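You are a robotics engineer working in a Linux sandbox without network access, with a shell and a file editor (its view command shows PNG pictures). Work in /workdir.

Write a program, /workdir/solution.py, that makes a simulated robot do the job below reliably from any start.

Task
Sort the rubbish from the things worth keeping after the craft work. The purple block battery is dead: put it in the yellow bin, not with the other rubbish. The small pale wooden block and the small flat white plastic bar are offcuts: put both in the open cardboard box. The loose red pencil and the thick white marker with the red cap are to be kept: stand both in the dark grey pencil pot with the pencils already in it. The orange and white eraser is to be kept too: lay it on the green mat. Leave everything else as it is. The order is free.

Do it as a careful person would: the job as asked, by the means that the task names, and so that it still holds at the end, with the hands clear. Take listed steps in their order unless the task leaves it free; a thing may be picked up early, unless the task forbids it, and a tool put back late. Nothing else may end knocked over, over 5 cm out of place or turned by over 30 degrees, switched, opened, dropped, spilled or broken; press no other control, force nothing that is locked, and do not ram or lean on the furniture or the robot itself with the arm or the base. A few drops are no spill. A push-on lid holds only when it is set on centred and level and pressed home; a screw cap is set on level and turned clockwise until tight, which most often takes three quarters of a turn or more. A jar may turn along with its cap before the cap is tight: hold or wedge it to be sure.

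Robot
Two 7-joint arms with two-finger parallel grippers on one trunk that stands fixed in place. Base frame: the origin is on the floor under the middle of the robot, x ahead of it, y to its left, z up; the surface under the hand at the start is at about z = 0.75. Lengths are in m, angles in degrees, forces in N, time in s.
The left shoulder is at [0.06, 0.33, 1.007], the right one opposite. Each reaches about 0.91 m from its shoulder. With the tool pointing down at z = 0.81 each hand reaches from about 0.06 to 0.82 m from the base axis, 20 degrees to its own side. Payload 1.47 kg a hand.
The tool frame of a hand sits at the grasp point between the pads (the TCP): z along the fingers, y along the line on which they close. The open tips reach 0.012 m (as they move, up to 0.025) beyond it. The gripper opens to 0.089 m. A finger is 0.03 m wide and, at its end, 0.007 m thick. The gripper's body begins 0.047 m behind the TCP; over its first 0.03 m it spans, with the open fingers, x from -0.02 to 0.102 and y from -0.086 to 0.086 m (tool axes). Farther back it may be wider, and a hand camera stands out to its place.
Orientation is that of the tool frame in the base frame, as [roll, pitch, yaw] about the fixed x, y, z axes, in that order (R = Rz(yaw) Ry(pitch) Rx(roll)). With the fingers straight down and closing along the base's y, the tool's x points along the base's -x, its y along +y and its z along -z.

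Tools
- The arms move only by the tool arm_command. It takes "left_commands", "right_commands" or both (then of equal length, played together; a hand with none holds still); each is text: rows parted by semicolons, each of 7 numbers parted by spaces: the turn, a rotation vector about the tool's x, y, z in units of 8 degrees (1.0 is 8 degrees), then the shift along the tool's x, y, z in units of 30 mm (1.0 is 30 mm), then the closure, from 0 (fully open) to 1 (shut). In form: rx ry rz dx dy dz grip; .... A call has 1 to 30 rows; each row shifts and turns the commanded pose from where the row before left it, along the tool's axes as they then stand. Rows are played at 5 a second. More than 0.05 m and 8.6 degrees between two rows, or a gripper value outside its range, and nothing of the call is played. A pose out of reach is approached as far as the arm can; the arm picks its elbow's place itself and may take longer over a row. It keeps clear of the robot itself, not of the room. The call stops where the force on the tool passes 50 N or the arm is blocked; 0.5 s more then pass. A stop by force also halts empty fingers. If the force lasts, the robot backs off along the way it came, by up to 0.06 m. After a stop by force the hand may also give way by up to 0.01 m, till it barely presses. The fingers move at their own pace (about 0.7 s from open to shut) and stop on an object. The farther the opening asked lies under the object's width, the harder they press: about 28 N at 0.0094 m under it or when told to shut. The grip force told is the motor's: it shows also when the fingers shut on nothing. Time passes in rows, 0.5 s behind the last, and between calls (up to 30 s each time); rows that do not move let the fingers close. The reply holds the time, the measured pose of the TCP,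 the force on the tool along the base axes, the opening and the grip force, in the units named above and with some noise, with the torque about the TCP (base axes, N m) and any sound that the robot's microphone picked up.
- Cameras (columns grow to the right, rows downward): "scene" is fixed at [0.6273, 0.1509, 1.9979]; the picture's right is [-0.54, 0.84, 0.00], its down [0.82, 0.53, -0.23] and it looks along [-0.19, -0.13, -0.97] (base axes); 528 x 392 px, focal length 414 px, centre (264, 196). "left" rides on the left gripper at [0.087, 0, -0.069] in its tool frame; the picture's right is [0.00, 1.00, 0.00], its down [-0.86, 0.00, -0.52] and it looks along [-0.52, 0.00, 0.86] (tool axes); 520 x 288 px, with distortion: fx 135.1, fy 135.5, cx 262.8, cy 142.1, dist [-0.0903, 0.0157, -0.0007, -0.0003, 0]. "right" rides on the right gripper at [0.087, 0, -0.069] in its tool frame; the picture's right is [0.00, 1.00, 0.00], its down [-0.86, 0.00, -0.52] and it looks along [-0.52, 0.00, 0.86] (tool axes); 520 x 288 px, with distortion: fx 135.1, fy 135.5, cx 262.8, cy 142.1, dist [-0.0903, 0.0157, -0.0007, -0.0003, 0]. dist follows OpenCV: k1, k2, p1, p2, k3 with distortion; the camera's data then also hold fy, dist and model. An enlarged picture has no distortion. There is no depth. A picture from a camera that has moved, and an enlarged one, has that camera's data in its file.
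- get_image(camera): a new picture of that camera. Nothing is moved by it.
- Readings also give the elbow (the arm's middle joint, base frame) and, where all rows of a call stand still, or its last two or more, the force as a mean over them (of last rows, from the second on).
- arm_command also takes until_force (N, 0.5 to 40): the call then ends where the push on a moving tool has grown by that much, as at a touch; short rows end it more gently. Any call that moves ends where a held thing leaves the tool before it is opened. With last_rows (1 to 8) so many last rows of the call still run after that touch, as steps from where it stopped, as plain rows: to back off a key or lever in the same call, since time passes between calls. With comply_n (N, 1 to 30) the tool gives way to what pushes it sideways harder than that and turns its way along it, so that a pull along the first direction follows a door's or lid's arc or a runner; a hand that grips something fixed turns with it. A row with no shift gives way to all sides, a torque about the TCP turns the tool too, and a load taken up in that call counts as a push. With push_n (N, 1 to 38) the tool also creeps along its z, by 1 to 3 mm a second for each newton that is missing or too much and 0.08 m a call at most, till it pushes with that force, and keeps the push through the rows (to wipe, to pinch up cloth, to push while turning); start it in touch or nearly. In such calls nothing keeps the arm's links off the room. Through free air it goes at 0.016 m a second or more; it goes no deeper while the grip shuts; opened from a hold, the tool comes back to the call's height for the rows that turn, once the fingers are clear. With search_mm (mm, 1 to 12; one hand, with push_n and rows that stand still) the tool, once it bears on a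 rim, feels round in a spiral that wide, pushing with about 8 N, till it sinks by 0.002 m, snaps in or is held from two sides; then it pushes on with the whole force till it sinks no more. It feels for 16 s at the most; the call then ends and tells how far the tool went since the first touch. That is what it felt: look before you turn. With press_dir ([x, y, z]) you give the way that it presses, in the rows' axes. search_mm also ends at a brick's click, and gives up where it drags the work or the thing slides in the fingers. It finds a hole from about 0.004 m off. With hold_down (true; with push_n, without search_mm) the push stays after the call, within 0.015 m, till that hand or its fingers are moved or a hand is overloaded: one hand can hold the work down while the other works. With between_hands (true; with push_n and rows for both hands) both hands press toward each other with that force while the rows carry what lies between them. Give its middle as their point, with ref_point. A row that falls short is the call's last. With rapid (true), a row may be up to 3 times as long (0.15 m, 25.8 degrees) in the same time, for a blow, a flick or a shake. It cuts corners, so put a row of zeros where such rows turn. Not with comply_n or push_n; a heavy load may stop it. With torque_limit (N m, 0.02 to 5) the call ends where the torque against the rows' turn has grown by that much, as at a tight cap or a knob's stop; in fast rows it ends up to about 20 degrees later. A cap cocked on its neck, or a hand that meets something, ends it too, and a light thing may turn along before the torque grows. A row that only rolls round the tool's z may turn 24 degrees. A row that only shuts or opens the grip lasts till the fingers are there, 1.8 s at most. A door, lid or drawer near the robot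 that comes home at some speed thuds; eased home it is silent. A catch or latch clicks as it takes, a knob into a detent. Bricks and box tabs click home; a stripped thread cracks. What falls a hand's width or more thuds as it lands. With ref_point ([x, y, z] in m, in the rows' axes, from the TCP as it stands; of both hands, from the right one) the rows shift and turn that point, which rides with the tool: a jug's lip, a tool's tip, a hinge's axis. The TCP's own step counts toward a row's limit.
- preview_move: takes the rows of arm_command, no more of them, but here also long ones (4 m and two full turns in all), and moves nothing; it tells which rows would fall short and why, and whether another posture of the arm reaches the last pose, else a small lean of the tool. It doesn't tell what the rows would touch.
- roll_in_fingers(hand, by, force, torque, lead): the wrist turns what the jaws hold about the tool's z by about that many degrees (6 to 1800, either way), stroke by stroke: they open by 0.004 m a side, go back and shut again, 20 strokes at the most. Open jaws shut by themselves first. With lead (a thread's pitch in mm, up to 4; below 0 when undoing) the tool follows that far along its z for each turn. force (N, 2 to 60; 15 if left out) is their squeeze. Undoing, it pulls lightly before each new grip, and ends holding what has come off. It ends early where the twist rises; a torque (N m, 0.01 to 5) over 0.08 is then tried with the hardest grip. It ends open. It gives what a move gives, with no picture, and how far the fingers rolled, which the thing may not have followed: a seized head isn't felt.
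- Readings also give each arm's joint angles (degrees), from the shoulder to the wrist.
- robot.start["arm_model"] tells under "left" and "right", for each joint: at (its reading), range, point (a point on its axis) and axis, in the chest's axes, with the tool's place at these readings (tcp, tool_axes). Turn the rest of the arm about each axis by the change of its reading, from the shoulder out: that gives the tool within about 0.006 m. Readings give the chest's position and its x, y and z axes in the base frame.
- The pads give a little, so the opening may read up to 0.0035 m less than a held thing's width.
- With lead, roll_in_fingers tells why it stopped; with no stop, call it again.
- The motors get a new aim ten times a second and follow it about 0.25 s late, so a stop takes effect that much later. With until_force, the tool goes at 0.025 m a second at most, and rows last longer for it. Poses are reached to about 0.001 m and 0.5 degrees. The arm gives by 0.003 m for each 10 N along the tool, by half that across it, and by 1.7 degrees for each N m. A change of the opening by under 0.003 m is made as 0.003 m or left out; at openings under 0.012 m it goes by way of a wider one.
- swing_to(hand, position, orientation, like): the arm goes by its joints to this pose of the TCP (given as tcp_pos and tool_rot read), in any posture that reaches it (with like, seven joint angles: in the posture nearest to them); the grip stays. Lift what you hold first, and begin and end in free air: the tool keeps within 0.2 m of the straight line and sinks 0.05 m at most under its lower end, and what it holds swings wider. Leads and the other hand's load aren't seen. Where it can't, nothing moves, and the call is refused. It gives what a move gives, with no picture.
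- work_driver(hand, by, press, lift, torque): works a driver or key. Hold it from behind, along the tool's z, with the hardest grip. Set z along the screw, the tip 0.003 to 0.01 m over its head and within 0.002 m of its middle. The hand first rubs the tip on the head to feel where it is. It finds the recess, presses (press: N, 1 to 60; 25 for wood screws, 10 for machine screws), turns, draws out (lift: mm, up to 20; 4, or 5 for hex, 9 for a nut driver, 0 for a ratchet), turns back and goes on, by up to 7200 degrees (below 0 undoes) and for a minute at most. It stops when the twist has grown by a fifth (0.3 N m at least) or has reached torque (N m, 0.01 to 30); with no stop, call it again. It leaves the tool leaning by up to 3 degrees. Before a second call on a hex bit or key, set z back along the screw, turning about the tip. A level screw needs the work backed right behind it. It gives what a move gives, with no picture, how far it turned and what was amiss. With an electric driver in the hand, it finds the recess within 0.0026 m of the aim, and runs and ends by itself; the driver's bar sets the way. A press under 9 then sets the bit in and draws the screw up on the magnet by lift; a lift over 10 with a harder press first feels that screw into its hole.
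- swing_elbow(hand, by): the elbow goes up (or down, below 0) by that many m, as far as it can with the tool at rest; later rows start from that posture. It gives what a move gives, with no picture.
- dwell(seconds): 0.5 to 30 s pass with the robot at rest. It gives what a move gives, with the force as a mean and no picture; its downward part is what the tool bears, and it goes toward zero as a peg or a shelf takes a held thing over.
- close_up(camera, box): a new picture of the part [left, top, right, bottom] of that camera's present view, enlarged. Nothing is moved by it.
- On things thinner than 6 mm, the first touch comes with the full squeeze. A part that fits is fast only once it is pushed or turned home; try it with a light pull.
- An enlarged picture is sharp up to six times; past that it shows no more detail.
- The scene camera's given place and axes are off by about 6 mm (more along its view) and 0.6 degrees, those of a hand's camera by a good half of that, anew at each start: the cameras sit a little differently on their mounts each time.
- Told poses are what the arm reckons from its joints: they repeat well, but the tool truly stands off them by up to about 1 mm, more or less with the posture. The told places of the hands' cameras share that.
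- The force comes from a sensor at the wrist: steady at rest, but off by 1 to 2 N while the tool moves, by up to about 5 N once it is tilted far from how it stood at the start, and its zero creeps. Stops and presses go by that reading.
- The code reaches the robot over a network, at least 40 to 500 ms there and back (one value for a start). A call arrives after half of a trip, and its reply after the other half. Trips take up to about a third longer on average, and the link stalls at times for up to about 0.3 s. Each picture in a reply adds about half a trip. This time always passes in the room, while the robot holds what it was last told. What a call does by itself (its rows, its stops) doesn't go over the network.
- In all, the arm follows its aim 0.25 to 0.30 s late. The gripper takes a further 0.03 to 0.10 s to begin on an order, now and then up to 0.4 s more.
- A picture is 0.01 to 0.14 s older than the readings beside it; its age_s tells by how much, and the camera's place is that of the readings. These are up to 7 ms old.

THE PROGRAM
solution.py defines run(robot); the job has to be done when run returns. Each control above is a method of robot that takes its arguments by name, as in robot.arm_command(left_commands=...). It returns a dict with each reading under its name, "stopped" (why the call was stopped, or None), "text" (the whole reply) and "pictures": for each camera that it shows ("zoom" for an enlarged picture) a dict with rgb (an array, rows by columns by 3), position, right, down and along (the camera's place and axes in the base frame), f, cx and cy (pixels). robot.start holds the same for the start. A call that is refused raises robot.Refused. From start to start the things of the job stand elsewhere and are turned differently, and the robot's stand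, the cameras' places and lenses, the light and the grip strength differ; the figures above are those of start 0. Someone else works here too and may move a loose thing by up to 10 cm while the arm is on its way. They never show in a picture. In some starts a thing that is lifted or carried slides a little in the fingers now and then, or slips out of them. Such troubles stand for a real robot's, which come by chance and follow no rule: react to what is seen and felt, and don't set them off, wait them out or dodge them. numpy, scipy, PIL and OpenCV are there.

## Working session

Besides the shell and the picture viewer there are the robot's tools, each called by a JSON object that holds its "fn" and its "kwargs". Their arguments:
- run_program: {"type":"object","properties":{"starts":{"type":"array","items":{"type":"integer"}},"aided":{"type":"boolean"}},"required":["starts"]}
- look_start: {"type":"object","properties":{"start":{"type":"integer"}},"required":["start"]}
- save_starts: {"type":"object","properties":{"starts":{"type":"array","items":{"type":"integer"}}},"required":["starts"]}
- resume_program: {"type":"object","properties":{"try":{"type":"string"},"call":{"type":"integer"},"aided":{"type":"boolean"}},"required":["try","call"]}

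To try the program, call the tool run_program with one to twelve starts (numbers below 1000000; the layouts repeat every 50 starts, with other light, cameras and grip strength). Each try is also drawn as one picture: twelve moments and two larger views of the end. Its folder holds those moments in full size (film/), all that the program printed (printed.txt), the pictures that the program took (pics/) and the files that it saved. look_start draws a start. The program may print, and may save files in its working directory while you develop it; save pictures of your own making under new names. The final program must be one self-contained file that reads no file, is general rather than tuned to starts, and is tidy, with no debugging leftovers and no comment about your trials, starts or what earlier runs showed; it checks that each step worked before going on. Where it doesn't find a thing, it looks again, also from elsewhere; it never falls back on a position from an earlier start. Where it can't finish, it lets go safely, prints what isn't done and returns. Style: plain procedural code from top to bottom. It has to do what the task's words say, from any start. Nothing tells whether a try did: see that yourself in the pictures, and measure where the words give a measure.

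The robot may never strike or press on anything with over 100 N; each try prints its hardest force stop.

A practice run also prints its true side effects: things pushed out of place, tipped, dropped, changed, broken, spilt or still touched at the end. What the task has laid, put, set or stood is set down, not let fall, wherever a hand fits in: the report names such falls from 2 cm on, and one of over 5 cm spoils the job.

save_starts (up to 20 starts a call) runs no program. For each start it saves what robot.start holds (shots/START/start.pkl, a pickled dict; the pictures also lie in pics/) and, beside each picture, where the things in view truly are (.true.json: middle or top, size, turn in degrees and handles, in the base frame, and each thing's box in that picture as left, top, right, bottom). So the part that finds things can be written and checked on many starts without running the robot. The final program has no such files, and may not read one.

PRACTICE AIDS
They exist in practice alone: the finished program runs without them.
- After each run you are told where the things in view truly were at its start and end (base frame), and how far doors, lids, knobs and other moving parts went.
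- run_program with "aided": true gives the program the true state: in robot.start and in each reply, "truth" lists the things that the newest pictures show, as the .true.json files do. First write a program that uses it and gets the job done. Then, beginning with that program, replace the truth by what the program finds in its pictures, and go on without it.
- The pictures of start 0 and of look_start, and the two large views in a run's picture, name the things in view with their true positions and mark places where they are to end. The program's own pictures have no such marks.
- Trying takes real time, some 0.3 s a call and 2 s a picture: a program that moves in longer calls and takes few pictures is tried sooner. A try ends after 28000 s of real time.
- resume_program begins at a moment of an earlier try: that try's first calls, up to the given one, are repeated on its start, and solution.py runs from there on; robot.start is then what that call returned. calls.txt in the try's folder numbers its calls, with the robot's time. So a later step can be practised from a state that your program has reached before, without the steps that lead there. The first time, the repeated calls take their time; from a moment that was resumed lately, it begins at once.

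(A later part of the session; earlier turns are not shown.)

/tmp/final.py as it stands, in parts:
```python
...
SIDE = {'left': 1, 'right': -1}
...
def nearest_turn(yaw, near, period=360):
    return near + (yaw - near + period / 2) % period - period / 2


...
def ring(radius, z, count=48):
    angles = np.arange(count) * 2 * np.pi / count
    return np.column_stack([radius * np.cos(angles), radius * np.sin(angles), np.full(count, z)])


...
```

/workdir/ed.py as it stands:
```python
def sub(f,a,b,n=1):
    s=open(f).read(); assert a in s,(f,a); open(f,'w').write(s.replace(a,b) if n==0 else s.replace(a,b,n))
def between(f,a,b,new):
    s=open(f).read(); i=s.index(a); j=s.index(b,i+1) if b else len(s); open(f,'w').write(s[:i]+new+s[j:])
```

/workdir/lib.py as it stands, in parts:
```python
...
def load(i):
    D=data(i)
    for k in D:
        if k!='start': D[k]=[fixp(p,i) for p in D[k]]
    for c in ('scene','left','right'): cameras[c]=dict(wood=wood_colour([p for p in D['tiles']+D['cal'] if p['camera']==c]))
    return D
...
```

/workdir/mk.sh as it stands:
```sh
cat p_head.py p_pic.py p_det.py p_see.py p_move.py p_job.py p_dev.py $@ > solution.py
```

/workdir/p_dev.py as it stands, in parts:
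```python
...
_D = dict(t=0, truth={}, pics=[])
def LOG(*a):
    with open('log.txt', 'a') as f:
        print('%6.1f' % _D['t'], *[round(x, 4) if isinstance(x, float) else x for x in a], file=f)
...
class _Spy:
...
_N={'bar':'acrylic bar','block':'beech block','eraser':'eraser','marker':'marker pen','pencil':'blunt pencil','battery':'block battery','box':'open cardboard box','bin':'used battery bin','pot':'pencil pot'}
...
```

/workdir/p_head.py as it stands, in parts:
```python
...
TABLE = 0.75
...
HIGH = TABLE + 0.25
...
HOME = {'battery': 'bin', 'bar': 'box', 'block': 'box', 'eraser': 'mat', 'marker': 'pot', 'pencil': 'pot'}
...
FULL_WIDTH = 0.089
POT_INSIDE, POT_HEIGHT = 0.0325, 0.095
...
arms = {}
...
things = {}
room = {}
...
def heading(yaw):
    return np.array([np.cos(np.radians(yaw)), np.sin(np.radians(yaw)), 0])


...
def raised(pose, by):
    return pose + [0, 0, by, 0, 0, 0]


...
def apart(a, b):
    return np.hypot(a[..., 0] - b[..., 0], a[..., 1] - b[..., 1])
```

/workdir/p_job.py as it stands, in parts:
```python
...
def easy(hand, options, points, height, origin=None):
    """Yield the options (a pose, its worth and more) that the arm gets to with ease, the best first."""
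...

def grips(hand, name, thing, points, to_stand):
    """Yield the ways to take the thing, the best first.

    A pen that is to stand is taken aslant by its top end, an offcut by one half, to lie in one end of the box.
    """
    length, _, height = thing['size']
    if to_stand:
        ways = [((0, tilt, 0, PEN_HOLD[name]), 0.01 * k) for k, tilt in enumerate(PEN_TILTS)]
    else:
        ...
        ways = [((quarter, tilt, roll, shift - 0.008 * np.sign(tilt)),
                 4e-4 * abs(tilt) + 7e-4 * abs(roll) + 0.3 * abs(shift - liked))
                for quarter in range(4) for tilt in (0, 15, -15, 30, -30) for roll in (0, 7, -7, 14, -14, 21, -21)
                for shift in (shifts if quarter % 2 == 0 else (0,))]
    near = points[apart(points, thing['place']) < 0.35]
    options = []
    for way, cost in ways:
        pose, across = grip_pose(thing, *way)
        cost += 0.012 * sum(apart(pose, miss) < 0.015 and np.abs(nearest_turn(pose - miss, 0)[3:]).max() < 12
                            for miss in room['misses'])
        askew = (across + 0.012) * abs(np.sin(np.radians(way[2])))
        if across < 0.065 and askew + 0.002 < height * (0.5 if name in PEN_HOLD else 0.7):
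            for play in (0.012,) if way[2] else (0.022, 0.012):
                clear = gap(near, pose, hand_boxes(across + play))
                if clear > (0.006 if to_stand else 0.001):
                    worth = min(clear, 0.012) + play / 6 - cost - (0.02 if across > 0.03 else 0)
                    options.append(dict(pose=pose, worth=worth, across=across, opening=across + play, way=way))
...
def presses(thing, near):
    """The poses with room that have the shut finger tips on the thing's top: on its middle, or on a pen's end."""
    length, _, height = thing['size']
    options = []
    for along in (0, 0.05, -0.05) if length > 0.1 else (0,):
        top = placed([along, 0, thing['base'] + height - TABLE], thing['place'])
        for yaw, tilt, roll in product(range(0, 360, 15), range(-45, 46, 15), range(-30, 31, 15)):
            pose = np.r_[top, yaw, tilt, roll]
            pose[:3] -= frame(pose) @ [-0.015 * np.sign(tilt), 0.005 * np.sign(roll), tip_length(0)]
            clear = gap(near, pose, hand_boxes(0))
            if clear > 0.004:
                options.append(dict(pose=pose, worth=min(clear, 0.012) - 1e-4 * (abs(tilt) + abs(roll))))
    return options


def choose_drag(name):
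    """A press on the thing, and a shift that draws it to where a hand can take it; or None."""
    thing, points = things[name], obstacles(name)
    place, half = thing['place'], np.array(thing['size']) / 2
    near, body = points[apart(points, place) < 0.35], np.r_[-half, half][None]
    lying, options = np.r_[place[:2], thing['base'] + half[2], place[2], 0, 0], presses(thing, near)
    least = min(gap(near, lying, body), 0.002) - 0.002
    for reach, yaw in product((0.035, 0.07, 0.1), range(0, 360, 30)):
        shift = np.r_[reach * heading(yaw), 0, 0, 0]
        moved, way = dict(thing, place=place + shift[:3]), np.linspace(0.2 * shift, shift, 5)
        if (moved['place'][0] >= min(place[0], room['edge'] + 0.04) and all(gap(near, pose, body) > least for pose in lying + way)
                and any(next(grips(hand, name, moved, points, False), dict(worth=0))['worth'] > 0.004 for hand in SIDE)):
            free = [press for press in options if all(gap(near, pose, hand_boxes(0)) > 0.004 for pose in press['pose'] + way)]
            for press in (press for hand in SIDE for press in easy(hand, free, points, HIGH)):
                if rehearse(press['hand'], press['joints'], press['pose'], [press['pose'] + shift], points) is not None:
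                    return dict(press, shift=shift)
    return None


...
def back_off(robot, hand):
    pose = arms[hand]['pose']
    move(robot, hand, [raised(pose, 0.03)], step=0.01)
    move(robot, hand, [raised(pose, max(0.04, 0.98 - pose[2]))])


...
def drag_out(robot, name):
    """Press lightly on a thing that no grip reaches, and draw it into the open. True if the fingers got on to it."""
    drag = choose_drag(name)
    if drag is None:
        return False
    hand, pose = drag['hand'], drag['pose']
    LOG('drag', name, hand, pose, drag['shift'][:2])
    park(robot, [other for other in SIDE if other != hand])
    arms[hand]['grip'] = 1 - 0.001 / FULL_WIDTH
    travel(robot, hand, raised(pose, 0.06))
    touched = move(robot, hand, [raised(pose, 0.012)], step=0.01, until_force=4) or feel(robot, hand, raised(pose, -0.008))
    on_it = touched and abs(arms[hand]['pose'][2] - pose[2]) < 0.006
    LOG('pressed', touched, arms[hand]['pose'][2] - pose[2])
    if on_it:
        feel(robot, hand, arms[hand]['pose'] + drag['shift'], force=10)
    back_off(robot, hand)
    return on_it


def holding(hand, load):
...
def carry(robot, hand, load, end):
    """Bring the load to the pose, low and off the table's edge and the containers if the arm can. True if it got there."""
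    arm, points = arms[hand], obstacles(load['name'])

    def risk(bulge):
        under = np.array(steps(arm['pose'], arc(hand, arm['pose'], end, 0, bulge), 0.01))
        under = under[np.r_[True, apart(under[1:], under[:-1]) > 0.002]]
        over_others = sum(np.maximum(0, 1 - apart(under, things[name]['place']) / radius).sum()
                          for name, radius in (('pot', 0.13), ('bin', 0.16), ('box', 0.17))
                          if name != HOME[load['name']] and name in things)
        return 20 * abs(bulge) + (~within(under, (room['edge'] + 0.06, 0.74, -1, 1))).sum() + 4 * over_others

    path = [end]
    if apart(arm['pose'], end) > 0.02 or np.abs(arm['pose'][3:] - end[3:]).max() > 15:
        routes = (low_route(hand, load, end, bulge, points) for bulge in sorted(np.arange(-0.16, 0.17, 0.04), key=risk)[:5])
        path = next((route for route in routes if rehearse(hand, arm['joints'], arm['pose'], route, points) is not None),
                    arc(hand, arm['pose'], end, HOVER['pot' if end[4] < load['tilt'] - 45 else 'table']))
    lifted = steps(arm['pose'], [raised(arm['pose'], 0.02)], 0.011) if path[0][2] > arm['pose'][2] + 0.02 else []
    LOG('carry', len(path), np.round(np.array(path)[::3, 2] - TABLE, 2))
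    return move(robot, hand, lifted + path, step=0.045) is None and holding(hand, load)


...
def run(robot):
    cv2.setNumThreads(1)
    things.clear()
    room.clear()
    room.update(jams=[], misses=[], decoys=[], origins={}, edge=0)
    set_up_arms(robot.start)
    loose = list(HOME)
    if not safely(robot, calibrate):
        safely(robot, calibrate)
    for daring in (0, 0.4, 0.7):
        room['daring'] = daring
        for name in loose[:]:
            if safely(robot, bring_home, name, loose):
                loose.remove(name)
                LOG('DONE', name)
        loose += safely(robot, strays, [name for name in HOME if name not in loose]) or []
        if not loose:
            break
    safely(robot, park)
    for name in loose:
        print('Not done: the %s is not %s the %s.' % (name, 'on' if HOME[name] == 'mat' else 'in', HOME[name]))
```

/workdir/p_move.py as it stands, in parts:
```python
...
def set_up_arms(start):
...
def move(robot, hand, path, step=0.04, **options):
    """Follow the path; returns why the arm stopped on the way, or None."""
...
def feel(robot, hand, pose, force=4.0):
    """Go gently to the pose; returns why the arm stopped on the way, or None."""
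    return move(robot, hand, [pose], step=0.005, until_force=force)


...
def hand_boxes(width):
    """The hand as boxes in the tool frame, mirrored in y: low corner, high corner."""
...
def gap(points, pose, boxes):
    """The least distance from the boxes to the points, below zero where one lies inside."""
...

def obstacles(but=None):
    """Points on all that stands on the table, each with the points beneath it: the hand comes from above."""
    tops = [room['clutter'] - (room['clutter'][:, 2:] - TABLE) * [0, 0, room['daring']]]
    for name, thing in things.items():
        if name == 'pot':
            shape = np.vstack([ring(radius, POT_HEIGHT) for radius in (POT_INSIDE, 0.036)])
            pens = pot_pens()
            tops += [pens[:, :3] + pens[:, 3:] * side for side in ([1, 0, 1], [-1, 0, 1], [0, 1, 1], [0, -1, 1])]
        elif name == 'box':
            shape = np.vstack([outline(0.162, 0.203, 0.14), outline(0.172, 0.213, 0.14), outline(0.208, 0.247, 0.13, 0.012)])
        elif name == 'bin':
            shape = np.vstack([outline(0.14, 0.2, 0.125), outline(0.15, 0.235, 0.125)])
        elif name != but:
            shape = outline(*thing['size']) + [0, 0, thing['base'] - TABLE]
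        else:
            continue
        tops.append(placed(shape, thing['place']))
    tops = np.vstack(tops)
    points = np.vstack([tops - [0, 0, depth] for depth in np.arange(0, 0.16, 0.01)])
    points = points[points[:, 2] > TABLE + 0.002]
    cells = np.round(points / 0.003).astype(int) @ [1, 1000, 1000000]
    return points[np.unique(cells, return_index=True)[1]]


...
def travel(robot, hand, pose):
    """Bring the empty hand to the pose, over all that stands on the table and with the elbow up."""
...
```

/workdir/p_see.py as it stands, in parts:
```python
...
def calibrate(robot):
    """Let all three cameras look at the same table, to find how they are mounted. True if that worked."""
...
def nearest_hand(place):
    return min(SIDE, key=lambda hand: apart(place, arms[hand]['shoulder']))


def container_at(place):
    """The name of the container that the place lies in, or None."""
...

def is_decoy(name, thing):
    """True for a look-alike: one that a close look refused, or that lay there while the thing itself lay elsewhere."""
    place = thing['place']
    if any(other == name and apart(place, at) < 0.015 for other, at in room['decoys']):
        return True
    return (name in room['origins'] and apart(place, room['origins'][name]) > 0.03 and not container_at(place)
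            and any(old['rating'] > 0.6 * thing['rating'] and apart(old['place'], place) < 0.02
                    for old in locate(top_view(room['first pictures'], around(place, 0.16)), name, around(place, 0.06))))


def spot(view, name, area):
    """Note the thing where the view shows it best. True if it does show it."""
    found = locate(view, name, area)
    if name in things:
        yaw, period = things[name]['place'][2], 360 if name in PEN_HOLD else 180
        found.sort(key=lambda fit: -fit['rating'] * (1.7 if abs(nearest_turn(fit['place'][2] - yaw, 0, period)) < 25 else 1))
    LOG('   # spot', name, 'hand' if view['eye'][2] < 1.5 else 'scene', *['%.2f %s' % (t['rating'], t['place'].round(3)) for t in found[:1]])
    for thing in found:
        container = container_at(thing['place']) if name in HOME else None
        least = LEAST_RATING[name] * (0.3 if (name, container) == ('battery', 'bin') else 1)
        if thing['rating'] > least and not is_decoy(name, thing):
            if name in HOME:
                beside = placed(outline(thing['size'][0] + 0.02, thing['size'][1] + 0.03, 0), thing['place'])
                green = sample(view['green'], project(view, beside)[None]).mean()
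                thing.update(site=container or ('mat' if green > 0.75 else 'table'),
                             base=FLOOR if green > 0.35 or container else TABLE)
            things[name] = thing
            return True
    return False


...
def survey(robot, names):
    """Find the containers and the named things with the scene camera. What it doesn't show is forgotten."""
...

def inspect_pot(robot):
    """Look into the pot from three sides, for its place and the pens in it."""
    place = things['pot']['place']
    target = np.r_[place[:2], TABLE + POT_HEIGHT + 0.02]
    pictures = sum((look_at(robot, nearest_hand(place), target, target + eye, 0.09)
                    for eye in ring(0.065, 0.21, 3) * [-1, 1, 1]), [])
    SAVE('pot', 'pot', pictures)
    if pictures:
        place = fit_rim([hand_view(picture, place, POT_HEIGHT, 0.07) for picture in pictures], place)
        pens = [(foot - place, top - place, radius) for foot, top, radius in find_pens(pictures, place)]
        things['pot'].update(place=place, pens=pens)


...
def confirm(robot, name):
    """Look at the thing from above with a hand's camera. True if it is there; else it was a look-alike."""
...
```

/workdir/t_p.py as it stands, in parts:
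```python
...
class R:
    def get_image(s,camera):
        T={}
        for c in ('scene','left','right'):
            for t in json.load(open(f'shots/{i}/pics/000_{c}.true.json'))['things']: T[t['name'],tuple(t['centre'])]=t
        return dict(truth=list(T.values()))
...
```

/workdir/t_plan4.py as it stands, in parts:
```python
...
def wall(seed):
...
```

```bash
cd /workdir && python - <<'E'
from ed import sub, between
sub('p_see.py', """        things['pot'].update(place=place, pens=pens)
""", """        things['pot'].update(place=place, pens=pens + hidden_pencils(pens))
        room['pens'] = things['pot']['pens']
""")
sub('p_see.py', "def inspect_pot(robot):", '''def hidden_pencils(pens):
    """Pencils don't leave the pot: as many of those seen before as are missing now, the least like those found."""
    now, before = ([pen for pen in some if pen[2] < 0.005] for some in (pens, room['pens']))
    before.sort(key=lambda old: min([1] + [apart(old[0], new[0]) + 2 * apart(old[1], new[1]) for new in now]))
    return before[len(now):]


def inspect_pot(robot):''')
sub('p_job.py', "origins={}, edge=0)", "origins={}, pens=[], edge=0)")
sub('p_move.py', '''def obstacles(but=None):
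    """Points on all that stands on the table, each with the points beneath it: the hand comes from above."""
''', '''def obstacles(but, wary=False):
    """Points on all that stands on the table, each with the points beneath it: the hand comes from above.

    If wary, the pot counts as full of pencils on all sides, seen or not.
    """
''')
sub('p_move.py', """            shape = np.vstack([ring(radius, POT_HEIGHT) for radius in (POT_INSIDE, 0.036)])
""", """            shape = np.vstack([ring(radius, POT_HEIGHT) for radius in (POT_INSIDE, 0.036)]
                              + [ring(radius, 0.165, 24) for radius in (0.02, 0.04, 0.06) if wary])
""")
sub('p_job.py', "    arm, points = arms[hand], obstacles(load['name'])\n", "    arm, points = arms[hand], obstacles(load['name'], wary=True)\n")
sub('p_see.py', """        if thing['rating'] > least and not is_decoy(name, thing):
""", """        if thing['rating'] > least and not (name in HOME and (behind_wall(view, thing) or is_decoy(name, thing))):
""")
sub('p_see.py', "def is_decoy(name, thing):", '''def behind_wall(view, thing):
    """True if a container's wall stands between the camera and the place: what shows there is that wall."""
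    height = thing['size'][2]
    at_rim = thing['place'] + (view['eye'] - thing['place']) * (0.125 - height) / (view['eye'][2] - TABLE - height)
    return container_at(at_rim * [1, 1, 0]) != container_at(thing['place'])


def is_decoy(name, thing):''')
sub('p_job.py', """    if on_it:
        feel(robot, hand, arms[hand]['pose'] + drag['shift'], force=10)
""", """    if on_it:
        room['origins'].setdefault(name, things[name]['place'])
        pressed = raised(arms[hand]['pose'], -0.0015)
        move(robot, hand, [pressed])
        feel(robot, hand, pressed + drag['shift'], force=15)
""")
E
python - <<'E'
import os; os.chdir('/workdir')
from tl import *
import numpy as np
T=[t for t in json.load(open('shots/0/pics/000_scene.true.json')) if t['name']=='pencil'] if 0 else None
E
cat > p_dragtest.py <<'E'


# dev only: does pressing and drawing move the things?
def run(robot):
    robot = _Spy(robot); cv2.setNumThreads(1)
    room.update(jams=[], misses=[], decoys=[], origins={}, pens=[], edge=0, daring=0); set_up_arms(robot.start)
    calibrate(robot); survey(robot, list(HOME)); inspect_pot(robot)
    for name, ways in (('bar', ((0, 0, 1.5), (30, 30, 1.5), (0, 30, 3), (-45, 0, 1.5))), ('block', ((0, 30, 1.5), (45, 30, 0.7), (30, 0, 1.5))), ('pencil', ((0, 0, 1.5), (30, 30, 1.5))), ('marker', ((0, 0, 1.5), (30, 30, 1.5))), ('battery', ((30, 30, 1.5),))):
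        for tilt, roll, depth in ways:
            if not confirm(robot, name): break
            thing, points = things[name], obstacles(name); near = points[apart(points, thing['place']) < 0.35]
            P = [p for p in presses(thing, near) if tuple(p['pose'][4:]) == (tilt, roll)]
            half = np.array(thing['size']) / 2; lying = np.r_[thing['place'][:2], thing['base'] + half[2], thing['place'][2], 0, 0]
            shift = max((np.r_[0.04 * heading(y), 0, 0, 0] for y in range(0, 360, 30)), key=lambda s: gap(near, lying + s, np.r_[-half, half][None]) - 0.001 * apart(lying + s, np.array([0.42, 0])))
            P = [p for p in P if gap(near, p['pose'] + shift, hand_boxes(0)) > 0.006]
            hand = nearest_hand(thing['place']); p = next(easy(hand, P, points, HIGH), None)
            if not p: continue
            pose = p['pose']; arms[hand]['grip'] = 1 - 0.001 / FULL_WIDTH; before = np.array(_D['truth'][_N[name]]['centre'])
            travel(robot, hand, raised(pose, 0.06)); move(robot, hand, [raised(pose, 0.012)], step=0.01, until_force=4) or feel(robot, hand, raised(pose, -0.008))
            dz = arms[hand]['pose'][2] - pose[2]
            pressed = raised(arms[hand]['pose'], -depth / 1000); move(robot, hand, [pressed]); r = feel(robot, hand, pressed + shift, force=15); back_off(robot, hand)
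            room['origins'].setdefault(name, thing['place']); robot.get_image(camera=hand); things[name]['place'] = np.r_[_D['truth'][_N[name]]['centre'][:2], 0]
            LOG('RESULT', name, pose[3:], depth, 'dz', dz, shift[:2], np.array(_D['truth'][_N[name]]['centre']) - before, r)
E
sh mk.sh p_dragtest.py; python -c "import solution"
```

```text
(no output)
```

{"fn": "run_program", "kwargs": {"starts": [8], "aided": true}}

```text
start 8: the program ran to its end; ended at 452 s after 238 calls; force stops 0; side effects: none; picture: runs/027_start8/film.png
truly, at the start (base frame, m): block battery middle [0.396, 0.123, 0.774], turned -163.0 degrees; used battery bin middle [0.365, -0.429, 0.812], turned -179.0 degrees; beech block middle [0.49, -0.003, 0.754], turned -171.0 degrees; open cardboard box middle [0.381, 0.4, 0.82], turned 157.0 degrees; acrylic bar middle [0.65, 0.25, 0.755], turned -90.0 degrees; eraser middle [0.345, 0.065, 0.756], turned 22.0 degrees; craft mat middle [0.816, 0.05, 0.751], turned -90.0 degrees; blunt pencil middle [0.368, -0.014, 0.753], turned 30.0 degrees; pencil pot middle [0.53, 0.1, 0.797], turned -90.0 degrees; marker pen middle [0.383, -0.164, 0.759], turned 0.0 degrees; pencil middle [0.518, 0.117, 0.831], turned 153.0 degrees; pencil middle [0.517, 0.097, 0.82], turned -132.0 degrees; pencil middle [0.535, 0.115, 0.825], turned 107.0 degrees; pencil middle [0.526, 0.082, 0.828], turned -76.0 degrees; pencil middle [0.55, 0.102, 0.83], turned 38.0 degrees; pencil middle [0.545, 0.088, 0.83], turned -13.0 degrees
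truly, at the end (base frame, m): block battery middle [0.407, 0.104, 0.759], turned -154.0 degrees; used battery bin middle [0.365, -0.429, 0.812], turned -179.0 degrees; beech block middle [0.415, -0.043, 0.754], turned -171.0 degrees; open cardboard box middle [0.381, 0.4, 0.82], turned 157.0 degrees; acrylic bar middle [0.582, 0.191, 0.752], turned -90.0 degrees; eraser middle [0.345, 0.065, 0.756], turned 22.0 degrees; craft mat middle [0.816, 0.05, 0.751], turned -90.0 degrees; blunt pencil middle [0.392, 0.014, 0.753], turned 30.0 degrees; pencil pot middle [0.53, 0.1, 0.797], turned -90.0 degrees; marker pen middle [0.384, -0.136, 0.759], turned 0.0 degrees; pencil middle [0.518, 0.117, 0.831], turned 153.0 degrees; pencil middle [0.526, 0.082, 0.828], turned -76.0 degrees; pencil middle [0.517, 0.097, 0.82], turned -132.0 degrees; pencil middle [0.545, 0.088, 0.83], turned -13.0 degrees; pencil middle [0.535, 0.115, 0.825], turned 106.0 degrees; pencil middle [0.55, 0.102, 0.83], turned 38.0 degrees
truly, parts that move: shavings drawer slides from 0 (shut) to 48 (open) mm: -0 at the start, -0 to -0 on the way, -0 at the end; tester button slides from 0 (shut) to 2 (open) mm: -0 at the start, -0 to -0 on the way, -0 at the end; glue gun trigger slides from 0 (shut) to 10 (open) mm: -0 at the start, -0 to -0 on the way, -0 at the end
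```

```bash
cd /workdir && grep RESULT runs/027_start8/log.txt | cut -c1-150; grep -E "#[0-9]+ [lr]" runs/027_start8/log.txt | awk '{z=$0; sub(/.*F \[/,"",z); sub(/\].*/,"",z); split(z,f,","); if (f[3]>3) print $1, z}' | tr '\n' ';'
```

```text
 121.4 RESULT bar [165.   0.   0.] 1.5 dz -0.0003 [-0.02   -0.0346] [-0.014 -0.028  0.   ] None
 146.7 RESULT bar [45. 30. 30.] 1.5 dz -0.0006 [-0.02   -0.0346] [-0.016 -0.031  0.   ] None
 175.2 RESULT bar [315.   0.  30.] 3 dz -0.0005 [-0.04  0.  ] [-0.037  0.    -0.001] None
 201.2 RESULT bar [225. -45.   0.] 1.5 dz -0.0011 [-0.0346  0.02  ] [-0.001  0.    -0.002] None
 240.0 RESULT block [-150.    0.   30.] 1.5 dz -0.0011 [-0.0346 -0.02  ] [-0.026 -0.013  0.   ] None
 266.4 RESULT block [-150.   45.   30.] 0.7 dz -0.0009 [-0.0346 -0.02  ] [-0.026 -0.014  0.   ] None
 291.1 RESULT block [-135.   30.    0.] 1.5 dz -0.0008 [-0.0346 -0.02  ] [-0.023 -0.013  0.   ] None
 317.9 RESULT pencil [-135.    0.    0.] 1.5 dz -0.001 [0.02   0.0346] [0.013 0.022 0.   ] None
 354.9 RESULT pencil [135.  30.  30.] 1.5 dz -0.0006 [0.0346 0.02  ] [0.011 0.006 0.   ] stopped in row 6 (left hand): the force on the tool changed b
 392.2 RESULT marker [-150.    0.    0.] 1.5 dz -0.0021 [0.   0.04] [0.001 0.019 0.001] None
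 417.1 RESULT marker [-135.   30.   30.] 1.5 dz -0.0011 [0.   0.04] [ 0.     0.009 -0.001] None
 451.9 RESULT battery [150.  30.  30.] 1.5 dz -0.0033 [ 0.02   -0.0346] [ 0.011 -0.019 -0.015] None
117.4 0.9, 1.4, 6.1;139.8 1.1, -1.7, 4.2;142.7 2.9, -1.0, 4.6;168.3 -1.9, -0.1, 5.2;171.2 2.2, -0.3, 7.5;233.3 -1.7, -1.6, 5.5;236.0 1.7, 0.4, 6.9;259.5 -1.3, -1.8, 3.2;262.4 0.4, -0.6, 3.8;286.9 2.4, 0.5, 5.7;310.4 -1.1, -1.6, 4.8;313.1 -1.3, -3.4, 8.2;349.1 3.1, -1.3, 4.6;350.9 4.0, -0.8, 3.3;385.5 -1.4, -0.6, 5.7;410.4 -1.5, -1.5, 4.1;
```

```bash
cd /workdir && python - <<'E'
from ed import sub, between
sub('p_job.py', "raised(arms[hand]['pose'], -0.0015)", "raised(arms[hand]['pose'], -0.002)")
sub('p_job.py', "product((0.035, 0.07, 0.1), range(0, 360, 30))", "product((0.05, 0.1), range(0, 360, 20))")
sub('p_job.py', "['worth'] > 0.004 for hand in SIDE)):", "['worth'] > 0.006 for hand in SIDE)):")
between('p_job.py', "        cost += 0.012 * sum(apart(pose, miss)", "        askew =", "        cost += tried_before(pose)\n")
sub('p_job.py', "def grips(hand, name", '''def tried_before(pose):
    """A cost for each time that the fingers have come down like this without taking the thing."""
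    return 0.012 * sum(apart(pose, miss) < 0.015 and np.abs(nearest_turn(pose - miss, 0)[3:]).max() < 12
                       for miss in room['misses'])


def grips(hand, name''')
sub('p_job.py', "worth=min(clear, 0.012) - 1e-4 * (abs(tilt) + abs(roll))))", "worth=min(clear, 0.012) - 1e-4 * (abs(tilt) + abs(roll)) - tried_before(pose)))")
sub('p_job.py', """        feel(robot, hand, pressed + drag['shift'], force=15)
""", """        feel(robot, hand, pressed + drag['shift'], force=15)
    room['misses'].append(pose)
""")
E
sh mk.sh p_wall.py; python fin.py /tmp/final.py; awk 'length>125 {print FNR": "$0}' /tmp/final.py; timeout 500 python t_plan4.py 0 70 | grep -E "NONE|gripped"
```

```text
unused in top_view {'values'}
1648 lines, longest 130
1326:                 options.append(dict(pose=pose, worth=min(clear, 0.012) - 1e-4 * (abs(tilt) + abs(roll)) - tried_before(pose)))
1340:         if (moved['place'][0] >= min(place[0], room['edge'] + 0.04) and all(gap(near, pose, body) > least for pose in lying + way)
1342:             free = [press for press in options if all(gap(near, pose, hand_boxes(0)) > 0.004 for pose in press['pose'] + way)]
51 of 70 gripped
13 pencil gap 0.021 [  0.64   0.08 263.75] NONE 28s
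30 battery gap 0.004 [  0.36  -0.31 359.59] NONE 13s
```

{"fn": "run_program", "kwargs": {"starts": [59,60,64,70], "aided": true}}

```text
start 59: the program ran to its end; ended at 1176 s after 481 calls; force stops 0; side effects: old battery was dropped, not set down; block battery was let fall 12 cm into its place; picture: runs/028_start59/film.png
truly, at the start (base frame, m): block battery middle [0.322, -0.145, 0.774], turned -103.0 degrees; used battery bin middle [0.442, -0.41, 0.812], turned -161.0 degrees; beech block middle [0.461, -0.064, 0.754], turned -136.0 degrees; open cardboard box middle [0.474, 0.513, 0.82], turned -3.0 degrees; acrylic bar middle [0.7, 0.25, 0.755], turned -90.0 degrees; eraser middle [0.565, -0.033, 0.756], turned 14.0 degrees; craft mat middle [0.866, 0.05, 0.751], turned -90.0 degrees; blunt pencil middle [0.448, 0.133, 0.753], turned 37.0 degrees; pencil pot middle [0.58, 0.1, 0.797], turned -90.0 degrees; marker pen middle [0.416, -0.174, 0.759], turned 174.0 degrees; pencil middle [0.568, 0.117, 0.831], turned 153.0 degrees; pencil middle [0.585, 0.115, 0.825], turned 107.0 degrees; pencil middle [0.595, 0.088, 0.83], turned -13.0 degrees; pencil middle [0.6, 0.102, 0.83], turned 38.0 degrees
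truly, at the end (base frame, m): block battery middle [0.435, -0.271, 0.774], turned -145.0 degrees; used battery bin middle [0.442, -0.41, 0.812], turned -161.0 degrees; beech block middle [0.472, 0.556, 0.76], turned 87.0 degrees; open cardboard box middle [0.474, 0.514, 0.82], turned -3.0 degrees; acrylic bar middle [0.469, 0.479, 0.758], turned 87.0 degrees; eraser middle [0.7, 0.29, 0.759], turned 91.0 degrees; craft mat middle [0.866, 0.05, 0.751], turned -90.0 degrees; blunt pencil middle [0.586, 0.077, 0.823], turned 135.0 degrees; pencil pot middle [0.581, 0.102, 0.797], turned -93.0 degrees; marker pen middle [0.597, 0.119, 0.821], turned 75.0 degrees
truly, parts that move: shavings drawer slides from 0 (shut) to 48 (open) mm: -0 at the start, -0 to -0 on the way, -0 at the end; tester button slides from 0 (shut) to 2 (open) mm: -0 at the start, -0 to -0 on the way, -0 at the end; glue gun trigger slides from 0 (shut) to 10 (open) mm: -0 at the start, -0 to -0 on the way, -0 at the end
Not done: the battery is not in the bin.

start 60: the program ran to its end; ended at 1063 s after 509 calls; force stops 0; side effects: none; picture: runs/028_start60/film.png
truly, at the start (base frame, m): block battery middle [0.438, 0.05, 0.774], turned 48.0 degrees; used battery bin middle [0.328, -0.47, 0.812], turned -4.0 degrees; beech block middle [0.308, -0.009, 0.754], turned 121.0 degrees; open cardboard box middle [0.421, 0.58, 0.82], turned -4.0 degrees; acrylic bar middle [0.65, 0.25, 0.755], turned -90.0 degrees; eraser middle [0.493, -0.202, 0.756], turned 169.0 degrees; craft mat middle [0.816, 0.05, 0.751], turned -90.0 degrees; blunt pencil middle [0.419, 0.239, 0.753], turned -21.0 degrees; pencil pot middle [0.53, 0.1, 0.797], turned -90.0 degrees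; marker pen middle [0.481, -0.073, 0.759], turned 65.0 degrees; pencil middle [0.526, 0.082, 0.828], turned -76.0 degrees; pencil middle [0.545, 0.088, 0.83], turned -13.0 degrees; pencil middle [0.517, 0.097, 0.82], turned -132.0 degrees; pencil middle [0.518, 0.117, 0.831], turned 153.0 degrees; pencil middle [0.55, 0.102, 0.83], turned 38.0 degrees; pencil middle [0.535, 0.115, 0.825], turned 107.0 degrees
truly, at the end (base frame, m): block battery middle [0.328, -0.499, 0.767], turned -77.0 degrees; used battery bin middle [0.328, -0.47, 0.812], turned -4.0 degrees; beech block middle [0.411, 0.637, 0.76], turned 102.0 degrees; open cardboard box middle [0.421, 0.58, 0.82], turned -4.0 degrees; acrylic bar middle [0.414, 0.538, 0.758], turned 86.0 degrees; eraser middle [0.65, 0.28, 0.759], turned -180.0 degrees; craft mat middle [0.816, 0.05, 0.751], turned -90.0 degrees; blunt pencil middle [0.56, 0.071, 0.823], turned -129.0 degrees; pencil pot middle [0.54, 0.089, 0.797], turned -98.0 degrees; marker pen middle [0.534, 0.075, 0.821], turned -1.0 degrees
truly, parts that move: shavings drawer slides from 0 (shut) to 48 (open) mm: -0 at the start, -0 to -0 on the way, -0 at the end; glue gun trigger slides from 0 (shut) to 10 (open) mm: -0 at the start, -0 to -0 on the way, -0 at the end; tester button slides from 0 (shut) to 2 (open) mm: -0 at the start, -0 to -0 on the way, -0 at the end

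start 64: the program ran to its end; ended at 1522 s after 656 calls; force stops 0; side effects: none; picture: runs/028_start64/film.png
truly, at the start (base frame, m): block battery middle [0.432, -0.092, 0.774], turned -109.0 degrees; used battery bin middle [0.372, -0.429, 0.812], turned 174.0 degrees; beech block middle [0.403, 0.127, 0.754], turned 155.0 degrees; open cardboard box middle [0.394, 0.337, 0.82], turned -163.0 degrees; acrylic bar middle [0.65, 0.25, 0.755], turned -90.0 degrees; eraser middle [0.4, -0.209, 0.756], turned -77.0 degrees; craft mat middle [0.816, 0.05, 0.751], turned -90.0 degrees; blunt pencil middle [0.348, -0.022, 0.753], turned 171.0 degrees; pencil pot middle [0.53, 0.1, 0.797], turned -90.0 degrees; marker pen middle [0.558, -0.085, 0.759], turned 103.0 degrees; pencil middle [0.518, 0.117, 0.831], turned 153.0 degrees; pencil middle [0.526, 0.082, 0.828], turned -76.0 degrees; pencil middle [0.517, 0.097, 0.82], turned -132.0 degrees; pencil middle [0.535, 0.115, 0.825], turned 107.0 degrees; pencil middle [0.545, 0.088, 0.83], turned -13.0 degrees; pencil middle [0.55, 0.102, 0.83], turned 38.0 degrees
truly, at the end (base frame, m): block battery middle [0.385, -0.431, 0.763], turned 83.0 degrees; used battery bin middle [0.372, -0.429, 0.812], turned 174.0 degrees; beech block middle [0.406, 0.296, 0.76], turned 107.0 degrees; open cardboard box middle [0.394, 0.337, 0.82], turned -163.0 degrees; acrylic bar middle [0.383, 0.369, 0.758], turned 107.0 degrees; eraser middle [0.659, -0.01, 0.759], turned -90.0 degrees; craft mat middle [0.816, 0.05, 0.751], turned -90.0 degrees; blunt pencil middle [0.538, 0.081, 0.823], turned -20.0 degrees; pencil pot middle [0.529, 0.104, 0.797], turned -84.0 degrees; marker pen middle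 [0.544, 0.117, 0.822], turned 123.0 degrees
truly, parts that move: shavings drawer slides from 0 (shut) to 48 (open) mm: -0 at the start, -0 to -0 on the way, -0 at the end; tester button slides from 0 (shut) to 2 (open) mm: -0 at the start, -0 to -0 on the way, -0 at the end; spare switch button slides from 0 (shut) to 2 (open) mm: -0 at the start, -0 to -0 on the way, -0 at the end; glue gun trigger slides from 0 (shut) to 10 (open) mm: -0 at the start, -0 to -0 on the way, -0 at the end

start 70: the program ran to its end; ended at 1109 s after 480 calls; force stops 0; side effects: old battery was dropped, not set down; block battery was let fall 12 cm into its place; picture: runs/028_start70/film.png
truly, at the start (base frame, m): block battery middle [0.414, 0.019, 0.774], turned -7.0 degrees; used battery bin middle [0.355, -0.417, 0.812], turned -179.0 degrees; beech block middle [0.238, 0.069, 0.754], turned 56.0 degrees; open cardboard box middle [0.313, 0.556, 0.82], turned 166.0 degrees; acrylic bar middle [0.6, 0.3, 0.755], turned -90.0 degrees; eraser middle [0.44, -0.088, 0.756], turned -91.0 degrees; craft mat middle [0.766, 0.1, 0.751], turned -90.0 degrees; blunt pencil middle [0.328, -0.006, 0.753], turned 72.0 degrees; pencil pot middle [0.48, 0.15, 0.797], turned -90.0 degrees; marker pen middle [0.506, -0.057, 0.759], turned -82.0 degrees; pencil middle [0.476, 0.132, 0.828], turned -76.0 degrees; pencil middle [0.468, 0.167, 0.831], turned 153.0 degrees; pencil middle [0.495, 0.138, 0.83], turned -13.0 degrees; pencil middle [0.5, 0.152, 0.83], turned 38.0 degrees; pencil middle [0.485, 0.165, 0.825], turned 107.0 degrees; brass wool tin middle [0.52, -0.225, 0.766], turned -90.0 degrees
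truly, at the end (base frame, m): block battery middle [0.387, -0.284, 0.774], turned 0.0 degrees; used battery bin middle [0.355, -0.417, 0.812], turned -179.0 degrees; beech block middle [0.304, 0.515, 0.76], turned -103.0 degrees; open cardboard box middle [0.313, 0.556, 0.82], turned 166.0 degrees; acrylic bar middle [0.303, 0.508, 0.767], turned 77.0 degrees; eraser middle [0.611, 0.329, 0.759], turned -45.0 degrees; craft mat middle [0.766, 0.1, 0.751], turned -90.0 degrees; blunt pencil middle [0.458, 0.161, 0.823], turned 16.0 degrees; pencil pot middle [0.481, 0.151, 0.797], turned -90.0 degrees; marker pen middle [0.498, 0.165, 0.822], turned 137.0 degrees
truly, parts that move: shavings drawer slides from 0 (shut) to 48 (open) mm: -0 at the start, -0 to -0 on the way, -0 at the end; glue gun trigger slides from 0 (shut) to 10 (open) mm: -0 at the start, -0 to -0 on the way, -0 at the end; spare switch button slides from 0 (shut) to 2 (open) mm: -0 at the start, -0 to -0 on the way, -0 at the end
Not done: the battery is not in the bin.
```

```bash
cd /workdir && for s in 59 70 64; do echo "== $s"; grep -E "battery" runs/028_start$s/log.txt | grep -v "# err\|spot" | cut -c1-150 | tail -n +5 | head -14; grep -A3 "drag battery" runs/028_start$s/log.txt | head -0; grep -E "pressed" runs/028_start$s/log.txt | tr '\n' ';'; done; grep -E "bar" runs/028_start70/log.txt | grep -E "job|lowered|grip|drag|goal" | cut -c1-140 | tail -5
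```

```text
== 59
 149.7 MOVED block battery [0.435, -0.271, 0.898] -141.0 -> [0.435, -0.271, 0.774] -145.0 0 hand 0.16
 904.9 pressed stopped in row 5 (left hand): the force on the tool changed by as much as was asked; the commanded pose now lies on the row's line, as far along as the tool got -0.0001;1034.8 pressed stopped in row 5 (left hand): the force on the tool changed by as much as was asked; the commanded pose now lies on the row's line, as far along as the tool got -0.0;== 70
 132.7 MOVED block battery [0.387, -0.283, 0.898] 0.0 -> [0.387, -0.284, 0.774] 0.0 0 hand 0.16
 959.2 pressed stopped in row 5 (left hand): the force on the tool changed by as much as was asked; the commanded pose now lies on the row's line, as far along as the tool got -0.0005;== 64
 128.5 MOVED block battery [0.423, -0.299, 0.899] -166.0 -> [0.423, -0.299, 0.774] -171.0 0 hand 0.16
 946.8 drag battery left [  0.4152  -0.2909   0.8262 180.     -15.     -30.    ] [0.0383 0.0321]
 976.1    # truth block battery [0.424, -0.3, 0.774] -171.0 -> [0.45, -0.279, 0.779] 179.0 41 hand 0.05
 977.9 MOVED block battery [0.45, -0.279, 0.779] 179.0 -> [0.454, -0.25, 0.759] 143.0 90 hand 0.09
 988.2 WRONG battery scene 0.66 [ 0.2 -2.7 86.3]
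 988.2 job battery right [   0.4725   -0.2313    0.7794 -130.6954   15.        0.    ] (2, 15, 0) 0.048 bin
1025.6 WRONG battery hand 0.73 [ 0.4 -1.5 89.4]
1034.1 grip battery dz -0.0008 width 0.0265
1034.1 goal battery [   0.4124   -0.434     0.7816 -186.4864   15.2       0.    ] worth 0.0201 drop 0.0000
1039.0    # truth block battery [0.454, -0.25, 0.759] 142.0 -> [0.386, -0.431, 0.961] 83.0 90 hand 0.03
1047.3    # truth block battery [0.386, -0.431, 0.961] 83.0 -> [0.384, -0.431, 0.801] 84.0 88 hand 0.03
1049.9    # truth block battery [0.384, -0.431, 0.801] 84.0 -> [0.385, -0.431, 0.763] 83.0 90 hand 0.03
1049.9 lowered battery 0.0009 0.0265
1054.7 WRONG battery hand 0.66 [ -2.4  -0.2 -88.4]
 971.7 pressed stopped in row 6 (left hand): the force on the tool changed by as much as was asked; the commanded pose now lies on the row's line, as far along as the tool got -0.0035;1116.0 pressed stopped in row 6 (left hand): the force on the tool changed by as much as was asked; the commanded pose now lies on the row's line, as far along as the tool got -0.0028;1191.2 pressed stopped in row 5 (left hand): the force on the tool changed by as much as was asked; the commanded pose now lies on the row's line, as far along as the tool got -0.0026;1267.3 pressed stopped in row 5 (left hand): the force on the tool changed by as much as was asked; the commanded pose now lies on the row's line, as far along as the tool got -0.0025;1353.0 pressed stopped in row 5 (left hand): the force on the tool changed by as much as was asked; the commanded pose now lies on the row's line, as far along as the tool got -0.0026;1010.7 grip bar dz -0.0003 width 0.016
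1010.7 goal bar [  0.3009   0.5054   0.7823 257.     -15.       0.    ] worth 0.0286 drop 0.0000
1020.1 lowered bar 0.0121 0.016
1023.2 goal bar [  0.3009   0.5054   0.7823 257.     -15.       0.    ] worth 0.0286 drop 0.0000
1041.2 lowered bar 0.0119 0.016
```

{"fn": "save_starts", "kwargs": {"starts": [59,70]}}

```text
shots/59: start.pkl, pics/000_scene.true.json, pics/000_right.true.json, pics/000_left.true.json
shots/70: start.pkl, pics/000_scene.true.json, pics/000_right.true.json, pics/000_left.true.json
```

```bash
cd /workdir; ls; ls runs | tail -5; wc -l p_*.py; cat mk.sh; cat fin.py
```

```text
bak
bat.pkl
cal.pkl
data
det.py
e1.py
e2.py
e3.py
e4.py
ed.py
ev.sh
fin.py
kin.py
lg.sh
lib.py
mk.sh
mlib.py
mont.py
old
p_aid.py
p_det.py
p_dev.py
p_dragtest.py
p_drop.py
p_head.py
p_job.py
p_move.py
p_pic.py
p_see.py
p_tmp.py
p_wall.py
pics
potgeo.py
runs
shots
solution.py
start0
t_all.py
t_b.py
t_bat.py
t_c2.py
t_cal.py
t_d1.py
t_det.py
t_e.py
t_h.py
t_j.py
t_k.py
t_m.py
t_p.py
t_pen.py
t_plan.py
t_plan2.py
t_plan3.py
t_plan4.py
t_pot.py
t_pot2.py
t_q.py
t_q2.py
t_r.py
t_room.py
t_s.py
t_s2.py
t_v.py
t_w.py
t_x.py
tl.py
vis.py
027_start8
028_start59
028_start60
028_start64
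028_start70
   55 p_aid.py
  310 p_det.py
   53 p_dev.py
   23 p_dragtest.py
   24 p_drop.py
   80 p_head.py
  594 p_job.py
  251 p_move.py
  170 p_pic.py
  267 p_see.py
   12 p_tmp.py
   22 p_wall.py
 1861 total
cat p_head.py p_pic.py p_det.py p_see.py p_move.py p_job.py p_dev.py $@ > solution.py
"""build the final file: the parts without the logging lines"""
import ast, re, sys, builtins
text = '\n\n\n'.join(open(f).read().strip('\n') for f in 'p_head.py p_pic.py p_det.py p_see.py p_move.py p_job.py'.split()) + '\n'
text = ''.join(l for l in text.splitlines(True) if not re.match(r'\s*(LOG|SAVE)\(', l))
assert 'LOG' not in text and 'SAVE' not in text and 'truth' not in text
tree = ast.parse(text)
loads = {n.id for n in ast.walk(tree) if isinstance(n, ast.Name) and isinstance(n.ctx, ast.Load)}
for n in tree.body:
    for name in ([n.name] if isinstance(n, ast.FunctionDef) else [t.id for t in ast.walk(n) if isinstance(t, ast.Name) and isinstance(t.ctx, ast.Store)]):
        if name not in loads and name != 'run': print('unused', name)
    if isinstance(n, ast.FunctionDef):
        st = {t.id for t in ast.walk(n) if isinstance(t, ast.Name) and isinstance(t.ctx, ast.Store)} | {a.arg for a in ast.walk(n) if isinstance(a, ast.arg)}
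        ld = {t.id for t in ast.walk(n) if isinstance(t, ast.Name) and isinstance(t.ctx, ast.Load)}
        if st - ld - {'_'}: print('unused in', n.name, st - ld - {'_'})
ns = {}; exec(text, ns)
for n in tree.body:
    if isinstance(n, ast.FunctionDef):
        st = {t.id for t in ast.walk(n) if isinstance(t, ast.Name) and isinstance(t.ctx, ast.Store)} | {a.arg for a in ast.walk(n) if isinstance(a, ast.arg)} | {f.name for f in ast.walk(n) if isinstance(f, (ast.FunctionDef, ast.ExceptHandler))}
        ld = {t.id for t in ast.walk(n) if isinstance(t, ast.Name) and isinstance(t.ctx, ast.Load)}
        if ld - st - set(ns) - set(dir(builtins)): print('undefined in', n.name, ld - st - set(ns) - set(dir(builtins)))
open(sys.argv[1], 'w').write(text)
print(len(text.splitlines()), 'lines, longest', max(map(len, text.splitlines())))
```

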